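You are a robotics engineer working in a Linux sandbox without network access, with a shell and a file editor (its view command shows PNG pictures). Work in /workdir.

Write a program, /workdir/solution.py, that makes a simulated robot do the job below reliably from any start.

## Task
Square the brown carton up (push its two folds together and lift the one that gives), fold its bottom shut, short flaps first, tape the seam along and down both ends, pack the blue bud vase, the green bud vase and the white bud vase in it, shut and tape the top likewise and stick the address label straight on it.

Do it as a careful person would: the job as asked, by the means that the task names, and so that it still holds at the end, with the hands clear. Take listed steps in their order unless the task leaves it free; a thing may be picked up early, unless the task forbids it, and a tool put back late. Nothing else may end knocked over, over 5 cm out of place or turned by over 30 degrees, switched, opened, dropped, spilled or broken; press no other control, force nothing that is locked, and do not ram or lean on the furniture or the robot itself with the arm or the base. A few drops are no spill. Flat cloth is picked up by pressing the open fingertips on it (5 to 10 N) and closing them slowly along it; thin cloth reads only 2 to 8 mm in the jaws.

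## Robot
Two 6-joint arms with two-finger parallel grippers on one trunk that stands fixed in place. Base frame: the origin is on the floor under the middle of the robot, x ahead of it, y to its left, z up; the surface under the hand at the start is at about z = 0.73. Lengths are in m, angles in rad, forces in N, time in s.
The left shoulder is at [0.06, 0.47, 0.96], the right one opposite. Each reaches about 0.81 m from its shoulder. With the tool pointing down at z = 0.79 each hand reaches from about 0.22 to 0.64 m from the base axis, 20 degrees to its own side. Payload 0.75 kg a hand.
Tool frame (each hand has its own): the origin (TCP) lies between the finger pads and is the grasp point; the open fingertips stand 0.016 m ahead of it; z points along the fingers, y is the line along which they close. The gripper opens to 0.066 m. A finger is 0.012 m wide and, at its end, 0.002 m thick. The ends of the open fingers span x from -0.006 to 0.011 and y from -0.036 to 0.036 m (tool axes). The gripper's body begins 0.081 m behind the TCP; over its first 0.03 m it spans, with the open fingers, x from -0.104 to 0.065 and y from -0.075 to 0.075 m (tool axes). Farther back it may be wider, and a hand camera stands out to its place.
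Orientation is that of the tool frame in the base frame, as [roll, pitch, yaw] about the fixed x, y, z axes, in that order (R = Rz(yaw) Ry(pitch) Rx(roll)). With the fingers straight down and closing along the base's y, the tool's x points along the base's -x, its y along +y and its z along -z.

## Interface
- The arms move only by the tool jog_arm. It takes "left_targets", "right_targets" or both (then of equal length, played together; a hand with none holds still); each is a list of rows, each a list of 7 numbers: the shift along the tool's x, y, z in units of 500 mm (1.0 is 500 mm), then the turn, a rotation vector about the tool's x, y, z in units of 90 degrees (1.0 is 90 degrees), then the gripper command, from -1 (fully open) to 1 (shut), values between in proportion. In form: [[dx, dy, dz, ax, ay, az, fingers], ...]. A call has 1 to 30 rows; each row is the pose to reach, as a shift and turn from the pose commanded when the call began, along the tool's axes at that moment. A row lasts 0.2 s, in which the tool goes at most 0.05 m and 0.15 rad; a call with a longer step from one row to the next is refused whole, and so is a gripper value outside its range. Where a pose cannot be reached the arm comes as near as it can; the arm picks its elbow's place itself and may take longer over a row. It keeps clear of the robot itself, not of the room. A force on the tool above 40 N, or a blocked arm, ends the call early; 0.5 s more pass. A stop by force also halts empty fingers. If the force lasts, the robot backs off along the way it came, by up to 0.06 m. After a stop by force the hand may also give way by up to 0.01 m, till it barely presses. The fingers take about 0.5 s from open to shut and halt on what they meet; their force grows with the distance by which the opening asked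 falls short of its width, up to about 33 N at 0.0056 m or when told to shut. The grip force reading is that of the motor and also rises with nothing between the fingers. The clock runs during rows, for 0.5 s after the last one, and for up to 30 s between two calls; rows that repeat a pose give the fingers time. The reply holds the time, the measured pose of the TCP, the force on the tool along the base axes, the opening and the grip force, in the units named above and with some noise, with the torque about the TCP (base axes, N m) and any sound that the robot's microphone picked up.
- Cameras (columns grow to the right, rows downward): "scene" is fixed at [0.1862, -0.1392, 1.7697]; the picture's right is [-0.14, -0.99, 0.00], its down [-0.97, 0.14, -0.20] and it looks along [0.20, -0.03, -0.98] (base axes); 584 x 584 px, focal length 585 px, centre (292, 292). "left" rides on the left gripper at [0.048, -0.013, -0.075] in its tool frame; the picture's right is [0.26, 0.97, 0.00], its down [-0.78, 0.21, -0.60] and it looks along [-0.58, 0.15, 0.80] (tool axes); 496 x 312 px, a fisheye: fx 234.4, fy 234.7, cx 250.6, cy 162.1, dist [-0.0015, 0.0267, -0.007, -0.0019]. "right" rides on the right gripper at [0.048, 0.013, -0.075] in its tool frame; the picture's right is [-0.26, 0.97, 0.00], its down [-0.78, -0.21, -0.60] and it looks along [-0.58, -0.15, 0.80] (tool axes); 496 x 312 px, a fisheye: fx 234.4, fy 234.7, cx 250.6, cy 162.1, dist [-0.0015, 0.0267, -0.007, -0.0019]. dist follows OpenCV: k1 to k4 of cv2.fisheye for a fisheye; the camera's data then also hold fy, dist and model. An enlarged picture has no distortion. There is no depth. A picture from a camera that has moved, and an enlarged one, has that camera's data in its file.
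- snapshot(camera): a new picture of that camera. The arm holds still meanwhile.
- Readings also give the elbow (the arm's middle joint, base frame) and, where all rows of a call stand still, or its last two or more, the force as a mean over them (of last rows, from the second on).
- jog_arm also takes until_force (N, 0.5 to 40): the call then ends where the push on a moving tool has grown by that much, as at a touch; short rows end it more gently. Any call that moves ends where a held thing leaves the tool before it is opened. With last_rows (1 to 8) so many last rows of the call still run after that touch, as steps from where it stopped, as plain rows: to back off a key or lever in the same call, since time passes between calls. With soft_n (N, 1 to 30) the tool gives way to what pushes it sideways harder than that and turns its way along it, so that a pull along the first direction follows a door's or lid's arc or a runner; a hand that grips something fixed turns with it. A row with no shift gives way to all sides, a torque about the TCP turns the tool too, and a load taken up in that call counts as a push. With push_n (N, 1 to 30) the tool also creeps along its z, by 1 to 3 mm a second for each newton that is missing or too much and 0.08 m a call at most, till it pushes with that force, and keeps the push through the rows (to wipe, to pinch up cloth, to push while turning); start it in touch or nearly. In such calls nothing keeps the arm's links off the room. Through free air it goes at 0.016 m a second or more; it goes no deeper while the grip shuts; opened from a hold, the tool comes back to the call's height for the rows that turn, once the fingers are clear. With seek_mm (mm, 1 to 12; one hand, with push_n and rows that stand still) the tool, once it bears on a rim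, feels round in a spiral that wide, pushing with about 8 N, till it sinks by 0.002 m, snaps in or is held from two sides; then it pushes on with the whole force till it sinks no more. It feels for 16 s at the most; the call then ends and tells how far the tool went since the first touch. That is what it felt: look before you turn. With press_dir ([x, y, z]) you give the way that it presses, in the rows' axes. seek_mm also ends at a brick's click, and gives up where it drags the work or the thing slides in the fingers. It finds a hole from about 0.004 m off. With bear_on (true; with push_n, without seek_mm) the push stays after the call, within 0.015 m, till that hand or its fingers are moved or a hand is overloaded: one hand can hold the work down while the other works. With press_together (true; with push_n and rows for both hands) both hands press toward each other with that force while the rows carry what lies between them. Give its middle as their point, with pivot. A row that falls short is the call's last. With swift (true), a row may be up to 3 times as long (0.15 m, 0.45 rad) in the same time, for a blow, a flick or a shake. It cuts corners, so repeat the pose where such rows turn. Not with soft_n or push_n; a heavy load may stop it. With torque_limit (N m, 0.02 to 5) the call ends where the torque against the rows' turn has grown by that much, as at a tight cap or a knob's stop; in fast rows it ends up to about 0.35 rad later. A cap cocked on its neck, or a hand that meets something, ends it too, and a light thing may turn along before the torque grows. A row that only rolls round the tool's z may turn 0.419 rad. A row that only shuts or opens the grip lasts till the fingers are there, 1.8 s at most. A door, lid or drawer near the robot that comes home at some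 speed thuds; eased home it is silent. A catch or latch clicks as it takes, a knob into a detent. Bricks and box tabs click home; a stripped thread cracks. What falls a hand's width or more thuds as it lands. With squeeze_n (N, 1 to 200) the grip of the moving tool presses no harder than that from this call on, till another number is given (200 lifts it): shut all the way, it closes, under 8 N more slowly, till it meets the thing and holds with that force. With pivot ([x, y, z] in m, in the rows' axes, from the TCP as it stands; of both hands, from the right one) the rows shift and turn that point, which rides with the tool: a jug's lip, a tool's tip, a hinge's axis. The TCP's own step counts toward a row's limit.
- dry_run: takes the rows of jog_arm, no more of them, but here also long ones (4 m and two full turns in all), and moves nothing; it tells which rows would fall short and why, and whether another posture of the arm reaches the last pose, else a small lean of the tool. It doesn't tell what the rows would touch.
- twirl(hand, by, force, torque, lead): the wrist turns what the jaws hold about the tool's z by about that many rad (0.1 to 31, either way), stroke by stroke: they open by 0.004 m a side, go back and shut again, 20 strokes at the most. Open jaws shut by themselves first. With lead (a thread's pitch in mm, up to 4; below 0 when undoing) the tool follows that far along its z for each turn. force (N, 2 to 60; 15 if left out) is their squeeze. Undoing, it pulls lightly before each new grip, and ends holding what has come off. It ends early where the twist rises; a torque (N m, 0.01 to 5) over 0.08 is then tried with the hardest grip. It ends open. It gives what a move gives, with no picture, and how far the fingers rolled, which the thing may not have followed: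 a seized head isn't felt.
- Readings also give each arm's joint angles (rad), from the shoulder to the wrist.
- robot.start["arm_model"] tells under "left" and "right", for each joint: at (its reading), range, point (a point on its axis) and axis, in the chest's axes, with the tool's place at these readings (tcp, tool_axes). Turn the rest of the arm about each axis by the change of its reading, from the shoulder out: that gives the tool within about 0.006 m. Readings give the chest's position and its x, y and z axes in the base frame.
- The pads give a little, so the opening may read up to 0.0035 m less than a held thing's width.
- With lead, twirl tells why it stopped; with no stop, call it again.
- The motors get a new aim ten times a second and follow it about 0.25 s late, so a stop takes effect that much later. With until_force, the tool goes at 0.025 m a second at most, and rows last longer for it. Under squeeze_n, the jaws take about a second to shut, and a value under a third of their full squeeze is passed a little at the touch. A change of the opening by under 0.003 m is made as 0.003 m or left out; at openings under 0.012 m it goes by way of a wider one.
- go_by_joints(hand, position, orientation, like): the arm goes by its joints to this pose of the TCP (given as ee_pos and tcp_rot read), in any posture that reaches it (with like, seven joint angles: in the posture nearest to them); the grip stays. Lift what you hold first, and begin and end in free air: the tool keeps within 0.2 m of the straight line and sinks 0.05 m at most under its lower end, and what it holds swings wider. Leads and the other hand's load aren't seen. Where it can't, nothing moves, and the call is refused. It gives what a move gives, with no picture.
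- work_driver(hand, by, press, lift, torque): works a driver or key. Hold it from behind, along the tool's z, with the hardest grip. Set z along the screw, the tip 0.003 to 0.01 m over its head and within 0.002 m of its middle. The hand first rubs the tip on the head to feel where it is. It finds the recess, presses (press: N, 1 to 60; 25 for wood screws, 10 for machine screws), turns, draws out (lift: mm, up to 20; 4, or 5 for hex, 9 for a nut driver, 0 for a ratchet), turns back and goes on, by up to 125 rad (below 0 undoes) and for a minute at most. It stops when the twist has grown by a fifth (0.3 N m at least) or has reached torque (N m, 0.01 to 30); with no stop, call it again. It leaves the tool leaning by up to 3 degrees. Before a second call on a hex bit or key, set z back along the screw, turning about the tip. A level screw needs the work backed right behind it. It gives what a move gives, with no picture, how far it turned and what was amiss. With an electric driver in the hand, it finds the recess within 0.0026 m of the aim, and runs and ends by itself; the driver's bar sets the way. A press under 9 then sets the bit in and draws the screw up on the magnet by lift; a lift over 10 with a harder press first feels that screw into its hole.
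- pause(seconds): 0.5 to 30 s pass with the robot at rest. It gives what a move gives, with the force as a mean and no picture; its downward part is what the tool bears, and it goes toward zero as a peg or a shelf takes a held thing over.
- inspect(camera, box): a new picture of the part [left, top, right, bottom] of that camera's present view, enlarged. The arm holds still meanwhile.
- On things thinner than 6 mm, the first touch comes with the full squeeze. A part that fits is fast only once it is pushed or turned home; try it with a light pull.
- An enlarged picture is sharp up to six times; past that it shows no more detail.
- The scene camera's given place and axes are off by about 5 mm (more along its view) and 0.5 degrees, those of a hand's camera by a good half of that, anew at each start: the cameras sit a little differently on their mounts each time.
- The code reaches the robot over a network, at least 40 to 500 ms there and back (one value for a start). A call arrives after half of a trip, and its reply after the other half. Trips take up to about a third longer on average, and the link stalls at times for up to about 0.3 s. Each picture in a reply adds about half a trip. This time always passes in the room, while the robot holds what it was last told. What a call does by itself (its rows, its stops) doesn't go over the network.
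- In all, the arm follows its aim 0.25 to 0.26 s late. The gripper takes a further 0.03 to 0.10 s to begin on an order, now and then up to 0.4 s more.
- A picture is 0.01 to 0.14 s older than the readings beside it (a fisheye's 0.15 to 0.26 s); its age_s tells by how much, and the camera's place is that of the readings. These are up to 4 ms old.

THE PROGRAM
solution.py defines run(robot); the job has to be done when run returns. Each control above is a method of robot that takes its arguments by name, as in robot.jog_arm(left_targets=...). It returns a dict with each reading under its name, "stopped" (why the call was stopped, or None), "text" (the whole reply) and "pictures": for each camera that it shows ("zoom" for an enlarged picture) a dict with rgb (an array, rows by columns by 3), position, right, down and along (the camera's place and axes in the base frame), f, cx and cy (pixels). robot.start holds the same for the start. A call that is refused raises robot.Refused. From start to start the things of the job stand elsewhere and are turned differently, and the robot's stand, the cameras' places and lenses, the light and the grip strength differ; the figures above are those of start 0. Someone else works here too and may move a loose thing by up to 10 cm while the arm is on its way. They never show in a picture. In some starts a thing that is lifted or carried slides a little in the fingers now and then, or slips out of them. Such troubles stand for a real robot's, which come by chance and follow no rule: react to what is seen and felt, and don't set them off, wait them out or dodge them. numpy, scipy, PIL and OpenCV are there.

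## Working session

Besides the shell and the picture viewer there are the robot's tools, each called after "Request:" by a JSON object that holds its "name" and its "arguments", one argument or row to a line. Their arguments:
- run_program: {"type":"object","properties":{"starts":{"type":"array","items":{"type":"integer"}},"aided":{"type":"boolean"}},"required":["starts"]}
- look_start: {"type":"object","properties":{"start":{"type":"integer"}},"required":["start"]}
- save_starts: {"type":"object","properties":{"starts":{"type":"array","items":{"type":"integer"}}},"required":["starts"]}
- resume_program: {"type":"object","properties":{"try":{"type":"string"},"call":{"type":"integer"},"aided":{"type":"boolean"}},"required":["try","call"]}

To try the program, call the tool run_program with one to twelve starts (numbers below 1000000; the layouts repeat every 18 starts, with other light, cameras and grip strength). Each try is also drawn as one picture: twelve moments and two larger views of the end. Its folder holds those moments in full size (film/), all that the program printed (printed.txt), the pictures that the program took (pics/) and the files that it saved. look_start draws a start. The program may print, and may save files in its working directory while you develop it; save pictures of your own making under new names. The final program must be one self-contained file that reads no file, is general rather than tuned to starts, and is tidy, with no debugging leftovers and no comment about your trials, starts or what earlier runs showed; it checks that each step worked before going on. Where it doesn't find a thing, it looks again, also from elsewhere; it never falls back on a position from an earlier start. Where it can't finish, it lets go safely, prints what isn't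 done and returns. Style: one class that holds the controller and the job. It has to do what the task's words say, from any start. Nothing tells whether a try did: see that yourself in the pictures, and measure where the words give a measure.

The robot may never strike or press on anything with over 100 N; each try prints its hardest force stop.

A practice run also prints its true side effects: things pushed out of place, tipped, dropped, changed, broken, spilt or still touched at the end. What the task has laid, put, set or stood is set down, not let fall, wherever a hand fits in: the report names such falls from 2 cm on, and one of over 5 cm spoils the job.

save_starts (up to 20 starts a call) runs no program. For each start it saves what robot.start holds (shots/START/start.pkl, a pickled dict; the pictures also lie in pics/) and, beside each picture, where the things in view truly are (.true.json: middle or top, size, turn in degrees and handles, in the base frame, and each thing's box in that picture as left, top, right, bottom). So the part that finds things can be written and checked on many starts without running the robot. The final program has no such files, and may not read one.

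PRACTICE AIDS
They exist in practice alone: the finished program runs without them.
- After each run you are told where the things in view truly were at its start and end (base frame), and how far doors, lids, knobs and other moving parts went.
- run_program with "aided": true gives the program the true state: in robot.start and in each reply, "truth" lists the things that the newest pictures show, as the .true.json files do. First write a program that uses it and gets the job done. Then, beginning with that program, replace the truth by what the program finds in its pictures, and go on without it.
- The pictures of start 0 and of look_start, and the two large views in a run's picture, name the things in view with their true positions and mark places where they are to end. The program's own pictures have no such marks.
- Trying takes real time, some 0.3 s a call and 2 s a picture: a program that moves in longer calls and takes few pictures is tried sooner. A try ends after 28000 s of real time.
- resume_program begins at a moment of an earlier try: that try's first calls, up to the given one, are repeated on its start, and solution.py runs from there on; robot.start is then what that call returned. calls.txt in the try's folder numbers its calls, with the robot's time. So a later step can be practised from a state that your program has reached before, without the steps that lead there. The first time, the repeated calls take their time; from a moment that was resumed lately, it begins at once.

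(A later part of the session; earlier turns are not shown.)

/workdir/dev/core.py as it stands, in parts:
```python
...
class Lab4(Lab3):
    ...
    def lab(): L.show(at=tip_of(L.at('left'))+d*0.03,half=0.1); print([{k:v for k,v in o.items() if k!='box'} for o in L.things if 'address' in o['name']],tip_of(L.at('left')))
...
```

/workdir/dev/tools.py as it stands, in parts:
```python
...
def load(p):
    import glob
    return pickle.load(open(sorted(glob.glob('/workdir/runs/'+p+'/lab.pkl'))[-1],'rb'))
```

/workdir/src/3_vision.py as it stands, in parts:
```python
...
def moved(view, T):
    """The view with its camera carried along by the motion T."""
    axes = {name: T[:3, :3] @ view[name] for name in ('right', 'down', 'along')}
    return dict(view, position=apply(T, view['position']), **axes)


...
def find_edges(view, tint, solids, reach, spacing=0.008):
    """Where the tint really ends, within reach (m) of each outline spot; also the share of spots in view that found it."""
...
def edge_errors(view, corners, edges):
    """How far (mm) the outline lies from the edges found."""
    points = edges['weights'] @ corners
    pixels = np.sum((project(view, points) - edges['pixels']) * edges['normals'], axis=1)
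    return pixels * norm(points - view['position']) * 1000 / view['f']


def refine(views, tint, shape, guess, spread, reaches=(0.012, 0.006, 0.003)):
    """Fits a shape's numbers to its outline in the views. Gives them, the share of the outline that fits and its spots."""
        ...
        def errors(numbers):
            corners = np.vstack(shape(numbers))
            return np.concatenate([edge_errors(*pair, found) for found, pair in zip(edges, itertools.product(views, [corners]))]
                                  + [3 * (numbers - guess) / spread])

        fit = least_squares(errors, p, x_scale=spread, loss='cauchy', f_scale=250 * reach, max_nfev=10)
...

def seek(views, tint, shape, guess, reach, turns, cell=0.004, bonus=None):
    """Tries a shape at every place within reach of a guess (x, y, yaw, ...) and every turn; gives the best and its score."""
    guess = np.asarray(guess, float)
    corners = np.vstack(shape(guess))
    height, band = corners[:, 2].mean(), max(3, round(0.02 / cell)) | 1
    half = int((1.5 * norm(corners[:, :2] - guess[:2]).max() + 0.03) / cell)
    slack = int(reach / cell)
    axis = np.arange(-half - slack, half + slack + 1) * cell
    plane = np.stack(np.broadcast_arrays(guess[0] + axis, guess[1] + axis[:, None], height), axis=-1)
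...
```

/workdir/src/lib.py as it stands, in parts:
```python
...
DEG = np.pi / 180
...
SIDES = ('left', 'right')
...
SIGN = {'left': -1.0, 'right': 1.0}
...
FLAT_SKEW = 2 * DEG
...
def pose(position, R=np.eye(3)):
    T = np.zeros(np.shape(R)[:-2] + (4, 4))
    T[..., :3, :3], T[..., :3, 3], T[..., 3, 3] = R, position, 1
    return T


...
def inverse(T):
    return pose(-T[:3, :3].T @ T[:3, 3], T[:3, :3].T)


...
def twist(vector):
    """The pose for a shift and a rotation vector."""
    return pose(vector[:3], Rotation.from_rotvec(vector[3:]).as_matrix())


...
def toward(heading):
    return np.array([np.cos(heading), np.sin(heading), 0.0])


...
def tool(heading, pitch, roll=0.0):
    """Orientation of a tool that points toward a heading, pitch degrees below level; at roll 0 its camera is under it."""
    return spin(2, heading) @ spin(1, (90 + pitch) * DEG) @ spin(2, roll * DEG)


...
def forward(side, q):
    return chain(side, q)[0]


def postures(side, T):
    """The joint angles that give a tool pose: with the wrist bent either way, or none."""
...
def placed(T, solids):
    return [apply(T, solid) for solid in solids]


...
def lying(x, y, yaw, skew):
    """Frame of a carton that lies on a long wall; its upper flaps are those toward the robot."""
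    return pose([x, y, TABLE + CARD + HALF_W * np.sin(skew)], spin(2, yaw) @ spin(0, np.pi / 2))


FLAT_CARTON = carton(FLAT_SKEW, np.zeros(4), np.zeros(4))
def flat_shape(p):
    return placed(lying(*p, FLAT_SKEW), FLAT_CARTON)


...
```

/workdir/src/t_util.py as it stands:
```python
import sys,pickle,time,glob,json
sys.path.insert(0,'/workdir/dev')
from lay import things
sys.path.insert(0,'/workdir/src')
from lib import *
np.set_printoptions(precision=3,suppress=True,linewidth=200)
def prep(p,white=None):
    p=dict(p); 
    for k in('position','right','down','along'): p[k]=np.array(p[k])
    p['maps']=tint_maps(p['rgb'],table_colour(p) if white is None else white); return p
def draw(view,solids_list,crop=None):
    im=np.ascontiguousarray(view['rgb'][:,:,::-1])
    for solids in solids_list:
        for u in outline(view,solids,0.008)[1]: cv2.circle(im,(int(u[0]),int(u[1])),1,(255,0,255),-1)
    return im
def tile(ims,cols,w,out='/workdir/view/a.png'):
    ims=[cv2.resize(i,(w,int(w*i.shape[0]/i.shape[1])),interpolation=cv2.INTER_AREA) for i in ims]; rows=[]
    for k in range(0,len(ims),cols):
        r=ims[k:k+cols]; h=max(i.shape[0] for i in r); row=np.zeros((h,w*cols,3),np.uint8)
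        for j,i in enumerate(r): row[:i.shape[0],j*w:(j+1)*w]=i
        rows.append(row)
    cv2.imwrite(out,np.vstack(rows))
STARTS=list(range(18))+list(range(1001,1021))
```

View /workdir/view/a.png

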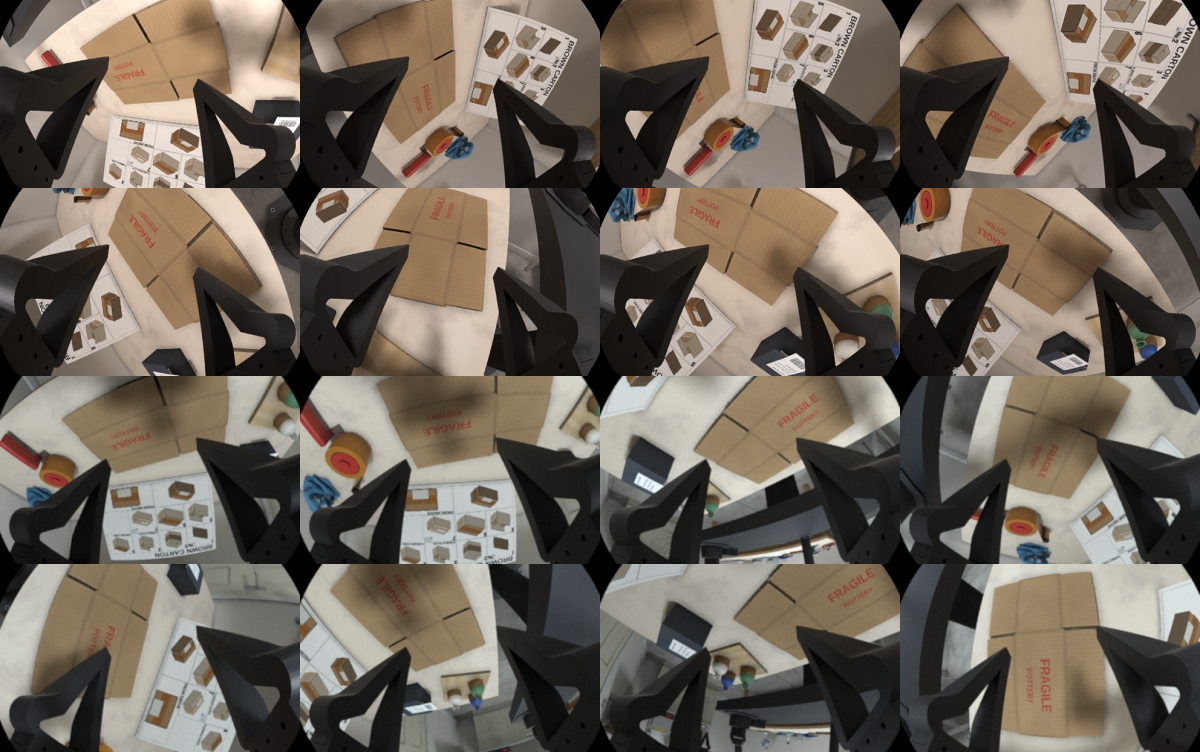

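```bash
cd /workdir/src; python3 - <<'EOF'
s=open('3_vision.py').read()
s=s.replace("cell=0.004, bonus=None)","cell=0.004)")
s=s.replace("""            return np.concatenate([edge_errors(*pair, found) for found, pair in zip(edges, itertools.product(views, [corners]))]
                                  + [3 * (numbers - guess) / spread])
""","""            return np.concatenate([edge_errors(view, corners, found) for view, found in zip(views, edges)]
                                  + [3 * (numbers - guess) / spread])
""")
open('3_vision.py','w').write(s)
EOF
cat > 4_calibration.py <<'EOF'
# ---------------------------------------------------------------- calibration

# What may be off: the scene camera's pose; for each arm its six joint readings and its camera's mount.
ERRORS = {'scene': slice(0, 6), 'left': slice(6, 18), 'right': slice(18, 30)}
ARM_SPREAD = [1.0 * DEG] * 3 + [2.0 * DEG] * 3 + [0.002] * 3 + [0.25 * DEG] * 3
ERROR_SPREAD = np.array([0.004, 0.004, 0.01] + [0.4 * DEG] * 3 + 2 * ARM_SPREAD)
MOUNT = {side: np.array([0.048, 0.013 * SIGN[side], -0.075]) for side in SIDES}


def corrected(view, errors):
    """A view as it was given, with its camera put where it really was."""
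    camera, own = view['camera'], errors[ERRORS[view['camera']]]
    if camera == 'scene':
        at = pose(view['position'])
        return moved(view, at @ twist(own) @ inverse(at))
    true, read = (forward(camera, q) @ pose(MOUNT[camera]) for q in (view['q'] + own[:6], view['q']))
    return moved(view, true @ twist(own[6:]) @ inverse(read))


def trace_flat(view, place):
    """The outline of the flat carton in a view whose camera may be several degrees off; None if it doesn't fit."""
    spot, _ = seek([view], 'brown', flat_shape, place, 0.06, np.arange(-9, 10, 3) * DEG, 0.005)
    frame = lying(*spot, FLAT_SKEW)

    def shape(p):
        return placed(frame @ twist(p), FLAT_CARTON)

    p, share, hits = refine([view], 'brown', shape, np.zeros(6), [0.03] * 3 + [0.1] * 3, (0.016, 0.01, 0.005, 0.003))
    return find_edges(view, 'brown', shape(p), 0.003) if share > 0.5 and hits > 25 else None


def calibrate(sightings, places, errors):
    """Fits the errors and the flat carton's places to sightings (view, number of the place, edges)."""
    def misfit(numbers):
        corners = [np.vstack(flat_shape(place)) for place in numbers[30:].reshape(-1, 3)]
        outlines = [edge_errors(corrected(view, numbers), corners[k], edges) for view, k, edges in sightings]
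        damped = [np.arctan(e) * np.sqrt(25 / max(len(e), 25)) / 0.6 + 0.1 * e for e in outlines]
        return np.concatenate(damped + [numbers[:30] / ERROR_SPREAD])

    scale = np.concatenate([ERROR_SPREAD, np.tile([0.01, 0.01, 0.03], len(places))])
    numbers = np.concatenate([errors, np.ravel(places)])
    numbers = least_squares(misfit, numbers, x_scale=scale, max_nfev=25).x
    return numbers[:30], list(numbers[30:].reshape(-1, 3))


EOF
cat [0-8]_*.py > lib.py
cat > t2.py <<'EOF'
from t_util import *
D=pickle.load(open('../runs/064_start8/lab.pkl','rb'))
P=D['pics']
views=[]
for p in [P[1]]+[p for p in P if p['tag']=='carton']:
    v=prep(p); v['camera']=p['cam'].rstrip('z'); 
    if v['camera']!='scene': v['q']=p['q'][p['cam']]
    views.append(v)
t0=time.time()
p,sc=seek(views[:1],'brown',flat_shape,[0.42,-0.22,-np.pi/2],0.28,np.arange(-90,90,4)*DEG,0.006)
place,share,n=refine(views[:1],'brown',flat_shape,p,[0.02,0.02,0.1]); print(place,share,n)
true=np.r_[np.array([0.401,-0.127])+0.065*toward(-82*DEG)[:2],-82*DEG]; print('true',true)
S=[(v,0,trace_flat(v,place)) for v in views]; print([None if s[2] is None else len(s[2]['pixels']) for s in S],time.time()-t0)
pickle.dump((S,place,true),open('/tmp/S.pkl','wb'))
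EOF
python3 t2.py
cat > t3.py <<'EOF'
from t_util import *
S,place,true=pickle.load(open('/tmp/S.pkl','rb'))
OFF={'left':np.radians([-.1,.2,-.3,-.9,1.0,-2.4]),'right':np.radians([-1.3,0,-.3,2.1,1.6,-.1])}
rng=np.random.default_rng(0)
for sel in [range(33),[0]+list(range(1,33,2)),[0]+list(range(2,33,2)),[0]+list(range(1,33,3)),[0]+list(range(2,33,3))]:
    t0=time.time(); s=[S[i] for i in sel if S[i][2] is not None]
    e,pl=calibrate(s,[place],np.zeros(30))
    print(len(s),'%.1fs'%(time.time()-t0),'place err',(pl[0]-true)*[1e3,1e3,57.3],'scene',e[:3]*1e3,e[3:6]/DEG)
    print('  rms',np.array([np.sqrt(np.mean(np.minimum(edge_errors(corrected(v,e),np.vstack(flat_shape(pl[0])),ed)**2,9))) for v,k,ed in s]).round(1))
    for side in SIDES:
        o=e[ERRORS[side]]; d=[]
        for R in [tool(-np.pi/2*-SIGN[side],p,r) for p in(40,60,90) for r in(-60,0,60)]:
            q=postures(side,pose([0.38,-0.1,0.78],R))
            if q: d.append((forward(side,q[0]+o[:6])-forward(side,q[0]+OFF[side]))[:3,3]*1e3)
        print('  ',side,(o[:6]/DEG).round(1),(o[6:9]*1e3).round(1),(o[9:]/DEG).round(2),'tcp diff',np.mean(d,0).round(1),np.std(d,0).round(1))
EOF
python3 t3.py
```

```text
[ 0.406 -0.191 -1.43 ] 0.8222222222222222 148
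true [ 0.41  -0.191 -1.431]
[173, 143, 66, 134, 137, 76, 80, 112, 107, 122, 125, 134, 115, 116, 59, 132, 167, 112, 125, 97, 121, 130, 64, 117, 157, 113, 119, 119, 68, 73, 102, 133, 130] 1.716299295425415
33 2.9s place err [-4.776  1.319  0.128] scene [ -2.362  -3.513 -10.886] [ 0.255 -0.193  0.073]
  rms [0.4 0.5 0.5 1.  0.8 0.8 0.5 0.4 0.6 0.7 0.6 0.7 0.4 0.4 0.6 0.7 0.5 0.7 0.6 0.7 0.7 1.1 0.8 0.7 0.7 0.7 0.7 0.6 0.7 1.1 1.  0.8 0.9]
   left [ 0.3  0.2 -0.  -0.8  1.2 -2.1] [ 0.  -0.1 -0.1] [ 0.19 -0.5   0.03] tcp diff [-5.9 -1.3 -1.3] [0.1 0.2 0.2]
   right [-0.8 -0.3  0.2  2.3  1.8  0.1] [ 2.6 -0.2  2.8] [ 0.   -0.32  0.01] tcp diff [-5.9  1.6  0.8] [0.2 0.4 0.3]
17 1.6s place err [-4.512  0.094  0.102] scene [ -2.289  -3.891 -11.141] [ 0.214 -0.209  0.044]
  rms [0.4 0.5 0.8 0.8 0.6 0.6 0.5 0.4 0.5 0.7 0.7 0.9 0.7 0.6 0.7 0.8 0.8]
   left [ 0.4  0.3 -0.2 -0.8  1.1 -2.1] [-0.1 -0.9  0.2] [-0.03 -0.44  0.05] tcp diff [-5.6 -1.9 -1.5] [0.  0.1 0.1]
   right [-0.9 -0.2  0.1  2.3  1.9  0.1] [ 3.1 -0.   2.4] [ 0.02 -0.38  0.01] tcp diff [-5.2  1.1  0.2] [0.2 0.6 0.3]
17 1.5s place err [-5.227  1.168  0.039] scene [ -2.447  -3.493 -10.81 ] [ 0.263 -0.185 -0.011]
  rms [0.4 0.5 0.8 0.4 0.5 0.7 0.4 0.5 0.5 0.6 0.6 0.7 0.6 0.7 0.7 0.8 0.9]
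   left [ 0.4  0.2 -0.1 -0.8  1.3 -2.2] [-0.   0.3 -0.6] [ 0.24 -0.5   0.03] tcp diff [-6.4 -1.6 -1.5] [0.1 0.3 0.2]
   right [-0.8 -0.5  0.5  2.4  1.7 -0. ] [ 2.1 -0.1  2.8] [ 0.05 -0.19  0.01] tcp diff [-6.   0.7  1.4] [0.2 0.4 0.2]
12 0.8s place err [-4.621  2.374  0.114] scene [ -2.298  -3.15  -10.735] [ 0.295 -0.199  0.065]
  rms [0.4 0.4 0.7 0.4 0.5 0.4 0.5 0.6 0.6 0.7 0.5 0.6]
   left [ 0.3  0.   0.1 -0.8  1.2 -2.3] [ 0.4 -0.3  0.2] [ 0.11 -0.56  0.04] tcp diff [-5.7 -0.8 -0.8] [0.1 0.2 0.2]
   right [-0.6 -0.2  0.1  2.3  1.8  0.3] [1.6 0.7 2.4] [ 0.14 -0.09  0.  ] tcp diff [-6.2  2.9  0.3] [0.2 0.4 0.3]
12 1.1s place err [-4.682  1.235  0.251] scene [ -2.393  -3.642 -10.941] [ 0.235 -0.184  0.185]
  rms [0.4 0.5 0.7 0.4 0.4 0.4 0.7 0.6 0.6 0.6 0.7 0.9]
   left [ 0.3  0.1  0.1 -0.7  1.3 -2.1] [ 0.2 -0.   0.3] [ 0.21 -0.6   0.03] tcp diff [-5.4 -0.7 -0.8] [0.1 0.2 0.2]
   right [-0.9 -0.3  0.1  2.4  1.9 -0.2] [ 2.9 -1.9  2.7] [-0.25 -0.33  0.03] tcp diff [-4.9  1.6  1.1] [0.4 0.6 0.4]
```

```bash
cd /workdir; cat dev/e12.py; echo ------; grep -l "0.8915" dev/e*.py; cat $(grep -l "0.8915" dev/e*.py | tail -1); echo -----; cat dev/e38.py; python3 - <<'EOF'
import pickle,numpy as np
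for s in list(range(18))+list(range(1001,1021)):
    p=pickle.load(open(f'/workdir/shots/{s}/start.pkl','rb'))['pictures']['scene']; print(np.round(p['position'],2),end=' ')
EOF
```

```text
def run(robot):
    L=Lab3(robot,OFF8)
    try: go(L)
    finally: L.save()
def go(L):
    a=-81.8*D2R; O=np.array([0.401,-0.127,0.73]); R=rz(a)
    W=lambda u,v,w: O+R@[u,v,w]
    def tip(P,Rt,y=0): return pose(P-Rt@[0.002,y,0.016],Rt)
    RL=tool(a,56*D2R,-np.pi/2); RR=tool(a+np.pi,72*D2R,np.pi/2); yr=0.033*np.sign(-RR[2,1])
    l=lambda u,h,v=0: tip(W(u,v,h),RL); r=lambda u,h,v=0: tip(W(u,v,h),RR,yr)
    def H(s):
        T=L.at(s); return np.round(R.T@(T[:3,3]+T[:3,:3]@[0.002,0 if s=='left' else yr,0.016]-O)*1000,1)
    def rep(t): print(t,H('left'),H('right'),np.round(L.F['left'][:3]),np.round(L.F['right'][:3]))
    L.swing(left=l(-0.112,0.12),right=r(0.242,0.12),grips=dict(left=1,right=-1))
    for h in(0.04,0.015): L.air(left=l(-0.112,h),right=r(0.242,h),step=0.015); rep(h)
    L.go(left=l(-0.112,-0.005),right=r(0.242,0.0),step=0.005); rep('table')
    zl,zr=H('left')[2]/1000,H('right')[2]/1000
    L.air(left=l(-0.115,0.03),right=r(0.26,0.03),step=0.01); rep('up')
    hl,hr=0.0015,0.0085
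    L.air(left=l(-0.113,0.015),right=r(0.25,0.02),step=0.005); rep('15 20')
    L.air(left=l(-0.109,zl+hl+0.002),right=r(0.24,zr+hr+0.002),step=0.004); rep((zl+hl+0.002,zr+hr+0.002))
    L.go(left=l(-0.101,zl+hl),right=r(0.226,zr+hr),step=0.004); rep('touch')
    L.go(right=r(0.222,zr+hr+0.012),step=0.005)
    L.go(right=r(0.205,zr+hr+0.013,-0.005),step=0.004); rep('push'); L.show(cam='right')
    if L.truth['brown carton back wall']['now']>176: return
    def arc(t):
        d=np.interp(t,[8,20,45,70,90],[0.023,0.014,0.009,0.007,0.006]); t*=D2R
        return r(0.0985+(0.13-d)*np.cos(t),zr+0.0035+(0.13-d)*np.sin(t),-0.003*np.cos(t))
    t0=8
    for t in (45,80,90,105,120,135):
        L.go(right=[arc(x) for x in np.linspace(t0,t,6)[1:]],step=0.01); t0=t; rep(t); L.show(at=W(0.05,0,0.05),half=0.25)
        if t==80: L.go(left=[l(-0.12,0.03),l(-0.25,0.14)],step=0.02); L.mem=dict(zr=zr); L.mark('t90')
    L.go(right=[arc(x) for x in np.linspace(t0,90,6)[1:]]+[shifted(arc(90),[0,0,0.04])],step=0.01); rep('free'); L.show(at=W(0.05,0,0.05),half=0.25)
    L.read(L.robot.pause(seconds=5)); L.show(at=W(0.05,0,0.05),half=0.25)
    L.mark('square')
------
-----
OFF8={'left':np.radians([-0.1,0.2,-0.3,-0.9,1.0,-2.4]),'right':np.radians([-1.3,0,-0.3,2.1,1.6,-0.1])}
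def run(robot):
    L=Lab4(robot,OFF8)
    def car(tag):
        L.snap('right'); c=[t for t in L.things if t['name']=='brown carton back wall'][0]; w=[t for t in L.things if t['name']=='brown carton'];  print(tag,c['centre'],c['now'],[ (k['centre'],k['yaw']) for k in w],np.round(L.at('right')[:3,3],4),np.round(np.degrees(np.arctan2(L.at('right')[1,1],L.at('right')[0,1])),1))
    try:
        L.swing(left=pose([0.3,0.42,1.0],down(0)))
        T=pose([0.35,-0.3,0.95],down(0.3)); q=ik('right',T,L.q['right']); t=L.time
        r=L.read(robot.go_by_joints(hand='right',position=T[:3,3].tolist(),orientation=Rot.from_matrix(T[:3,:3]).as_euler('xyz').tolist(),like=np.insert(q,2,0).tolist())); print([l for l in r['text'].split('\n') if not l.startswith(('left','chest'))])
        print('time',L.time-t,'q err',L.q['right']-q,'sag',sag('right',q)); L.cmd['right']=T; L.aim['right']=L.q['right'].copy()
        L.fingers('right',-1); print('q err',L.q['right']-q)
        for k in range(2):
            L.air(right=pose([0.4,-0.25-0.03*k,0.9-0.03*k],down(0.3))); L.err('right')
        P=lambda x,y,a,z=0.7395: pose([x,y,z+0.016],down(a*D2R))
        for N in(5,10):
            L.air(right=P(0.415,-0.22,8,0.77)); L.air(right=P(0.415,-0.22,8,0.75)); car('over')
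            L.go(right=[P(0.415,-0.22,8),(P(0.415,-0.22,8),-Z*N)],step=0.004); car('press')
            L.go(right=(P(0.415,-0.22,28),-Z*N),step=0.008,turn=0.05); car('twist')
            L.go(right=(P(0.375,-0.25,28),-Z*N),step=0.008,turn=0.05); car('drag')
            L.go(right=(P(0.415,-0.22,8),-Z*N),step=0.008,turn=0.05); car('both')
            L.go(right=P(0.415,-0.22,8,0.77))
    finally: L.save()
[ 0.19 -0.14  1.77] [ 0.13 -0.48  2.08] [ 0.16 -0.39  2.05] [ 0.22 -0.09  1.72] [ 0.29 -0.07  1.73] [ 0.08 -0.19  2.04] [ 0.22 -0.02  1.75] [ 0.09 -0.19  1.78] [ 0.19 -0.03  1.78] [ 0.25 -0.7   1.39] [ 0.09 -0.01  1.72] [ 0.07 -0.01  1.73] [ 0.15 -0.36  1.82] [0.16 0.04 1.76] [ 0.23 -0.79  1.49] [ 0.23 -0.24  1.74] [ 0.24 -0.34  1.73] [ 0.28 -0.43  1.77] [-0.07 -0.09  2.07] [-0.16 -0.17  2.09] [ 0.27 -0.09  1.81] [ 0.17 -0.19  1.76] [0.05 0.04 2.05] [0.26 0.11 1.76] [ 0.26 -0.39  1.77] [ 0.25 -0.17  1.78] [ 0.19 -0.87  1.35] [ 0.33 -0.3   1.73] [ 0.2  -0.52  2.04] [ 0.28 -0.84  1.48] [ 0.24 -0.26  1.7 ] [ 0.06 -0.48  2.02] [ 0.09 -0.96  1.41] [ 0.14 -0.16  1.76] [0.16 0.17 1.69] [ 0.12 -0.06  1.73] [ 0.15 -0.24  1.78] [ 0.02 -0.31  1.78] 
```

```bash
cd /workdir; ls src; grep -l "stood" dev/e*.py; cat $(grep -l "mark('stood')" dev/e*.py | tail -1)
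```

```text
1_base.py
2_models.py
3_vision.py
4_calibration.py
lib.py
mk.sh
t1.py
t2.py
t3.py
t_util.py
dev/e14.py
dev/e15.py
dev/e16.py
dev/e19.py
dev/e20.py
def run(robot):
    L=Lab3(robot,OFF8,'/workdir/runs/025_start8/square.pkl')
    try: go(L)
    finally: L.save()
def go(L):
    B=see(L); H=np.array([0,-0.06675,-0.048])
    def grip(Hw,head,pitch,d=0.022):
        R=tool(head,pitch*D2R,-np.pi/2); return pose(Hw-R[:,2]*(d+0.016),R)
    H0=B[:3,3]+B[:3,:3]@H; h0=np.arctan2(B[1,2],B[0,2]); ax=rz(h0)[:,0]
    L.go(right=shifted(L.goal('right'),Z*0.05))
    L.swing(right=grip(H0-ax*0.05+Z*0.08,h0,30),grips=dict(right=-1),near=dict(right=np.array([1,-0.5,2.2,0,1,0]))); rep(L,'above')
    L.air(right=grip(H0-ax*0.05-Z*0.008,h0,30)); rep(L,'behind')
    L.go(right=[grip(H0-Z*0.008,h0,30),grip(H0,h0,30)],step=0.012); rep(L,'in')
    L.fingers('right',1); print(L.open)
    C=np.array([0.40,-0.20,0]); h1=60*D2R; H1=C+rz(h1)[:,0]*0.06675+Z*(0.73+0.1615)
    top=lambda P: np.r_[P[:2],0.73+0.235]
    L.go(right=[grip(top(H0),h0,70),grip(top(H1),h1,97),grip(H1,h1,95)],step=0.02); rep(L,'down'); see(L)
    L.fingers('right',0)
    L.go(right=grip(H1+Z*0.09,h1,85)); B=see(L)
    L.mark('stood')
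    RL=tool(-48*D2R,52*D2R,0); RR=tool(135*D2R,55*D2R,0)
    l=lambda a,o=0.003: tipped(on_flap(B,'left',a,0.045,out=o),RL); r=lambda a,o=0.003: tipped(on_flap(B,'right',a,0.045,out=o),RR)
    L.swing(left=shifted(l(0,0.04),Z*0.06),right=shifted(r(0,0.04),Z*0.08),grips=dict(left=1,right=1))
    L.air(left=l(0,0.02),right=r(0,0.02)); rep(L,'ready')
    a0=0
    for hold,top in((1,100),(10,100),(20,100),(1,120),(10,120)):
        A=np.linspace(a0,top,10); L.go(left=[l(a) for a in A],right=[r(a) for a in A],step=0.012); rep(L,'in'); see(L)
        L.read(L.robot.pause(seconds=hold)); a0=30
        A=np.linspace(top,a0,8); L.go(left=[l(a) for a in A],right=[r(a) for a in A],step=0.012); see(L,str((hold,top)))
    L.go(left=shifted(l(0,0.04),Z*0.06),right=shifted(r(0,0.04),Z*0.08)); L.read(L.robot.pause(seconds=10)); see(L)
    L.mark('short')
```

```bash
cd /workdir; grep -h -m3 -i "stopped\|force on\|stops so" runs/047_start8/printed.txt | cut -c1-400; head -30 runs/066_start8/printed.txt | cut -c1-250; head -12 runs/066_start8/calls.txt | cut -c1-200
```

```text
   >> ['stopped in row 16 (right hand): the force on the tool passed its limit at 40 N (the readings are from after the stop); the commanded pose is now the measured one']
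   >> ['stopped in row 10 (right hand): the force on the tool passed its limit at 40 N (the readings are from after the stop); the commanded pose is now the measured one']
   >> ['stopped in row 5 (right hand): the force on the tool passed its limit at 40 N (the readings are from after the stop); the commanded pose is now the measured one']
['time: 3.4', 'right_ee_pos: [0.3495, -0.2989, 0.9397]', 'right_tcp_rot: [-3.133, -0.035, -2.847]', 'right_force: [11.2, 8.0, 1.0]', 'right_wrist_torque: [-0.25, 0.29, -0.06]', 'right_opening: 0.066', 'right_grasp_force: 0.1', 'right_joint angles: [0
time 1.4 q err [ 0.0018  0.0376 -0.0087  0.      0.0085  0.0058] sag [ 0.     -0.0134 -0.0056 -0.     -0.      0.    ]
q err [ 0.0018  0.0356 -0.0037  0.      0.0065  0.0058]
   right at [ 0.3991 -0.2528  0.8984] err mm [-0.9 -2.8 -1.6] F [-10.  -8.   0.] open 0.066
   right at [ 0.4013 -0.28    0.8699] err mm [ 1.3 -0.  -0.1] F [2. 4. 6.] open 0.066
over [0.42, -0.255, 0.74] 178.0 [([0.401, -0.127, 0.732], -82.0)] [ 0.4168 -0.2182  0.7681] 98.2
press [0.42, -0.255, 0.74] 178.0 [([0.401, -0.127, 0.732], -82.0)] [ 0.4158 -0.2196  0.7578] 98.2
twist [0.43, -0.251, 0.74] 178.0 [([0.371, -0.135, 0.733], -63.0)] [ 0.415  -0.2185  0.7579] 116.7
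drag [0.393, -0.281, 0.74] 178.0 [([0.331, -0.166, 0.732], -62.0)] [ 0.3766 -0.2477  0.7579] 118.2
both [0.419, -0.256, 0.74] 178.0 [([0.398, -0.128, 0.732], -81.0)] [ 0.4142 -0.2204  0.7579] 98.8
over [0.419, -0.256, 0.74] 178.0 [([0.398, -0.128, 0.732], -81.0)] [ 0.4161 -0.219   0.7672] 98.2
press [0.419, -0.256, 0.74] 178.0 [([0.398, -0.128, 0.732], -81.0)] [ 0.4157 -0.2186  0.7574] 98.3
twist [0.43, -0.253, 0.74] 178.0 [([0.37, -0.138, 0.732], -63.0)] [ 0.4155 -0.2182  0.7574] 116.3
drag [0.394, -0.282, 0.74] 178.0 [([0.33, -0.169, 0.733], -61.0)] [ 0.378  -0.2473  0.7579] 118.3
both [0.416, -0.259, 0.74] 178.0 [([0.39, -0.131, 0.732], -79.0)] [ 0.4116 -0.2212  0.7577] 99.1
1 2.0 s jog_arm
2 3.4 s go_by_joints
3 4.4 s jog_arm
4 5.6 s jog_arm
5 6.5 s jog_arm
6 7.9 s jog_arm
7 8.7 s jog_arm
8 8.8 s snapshot
9 10.4 s jog_arm
10 10.5 s snapshot
11 12.5 s jog_arm
12 12.6 s snapshot
```

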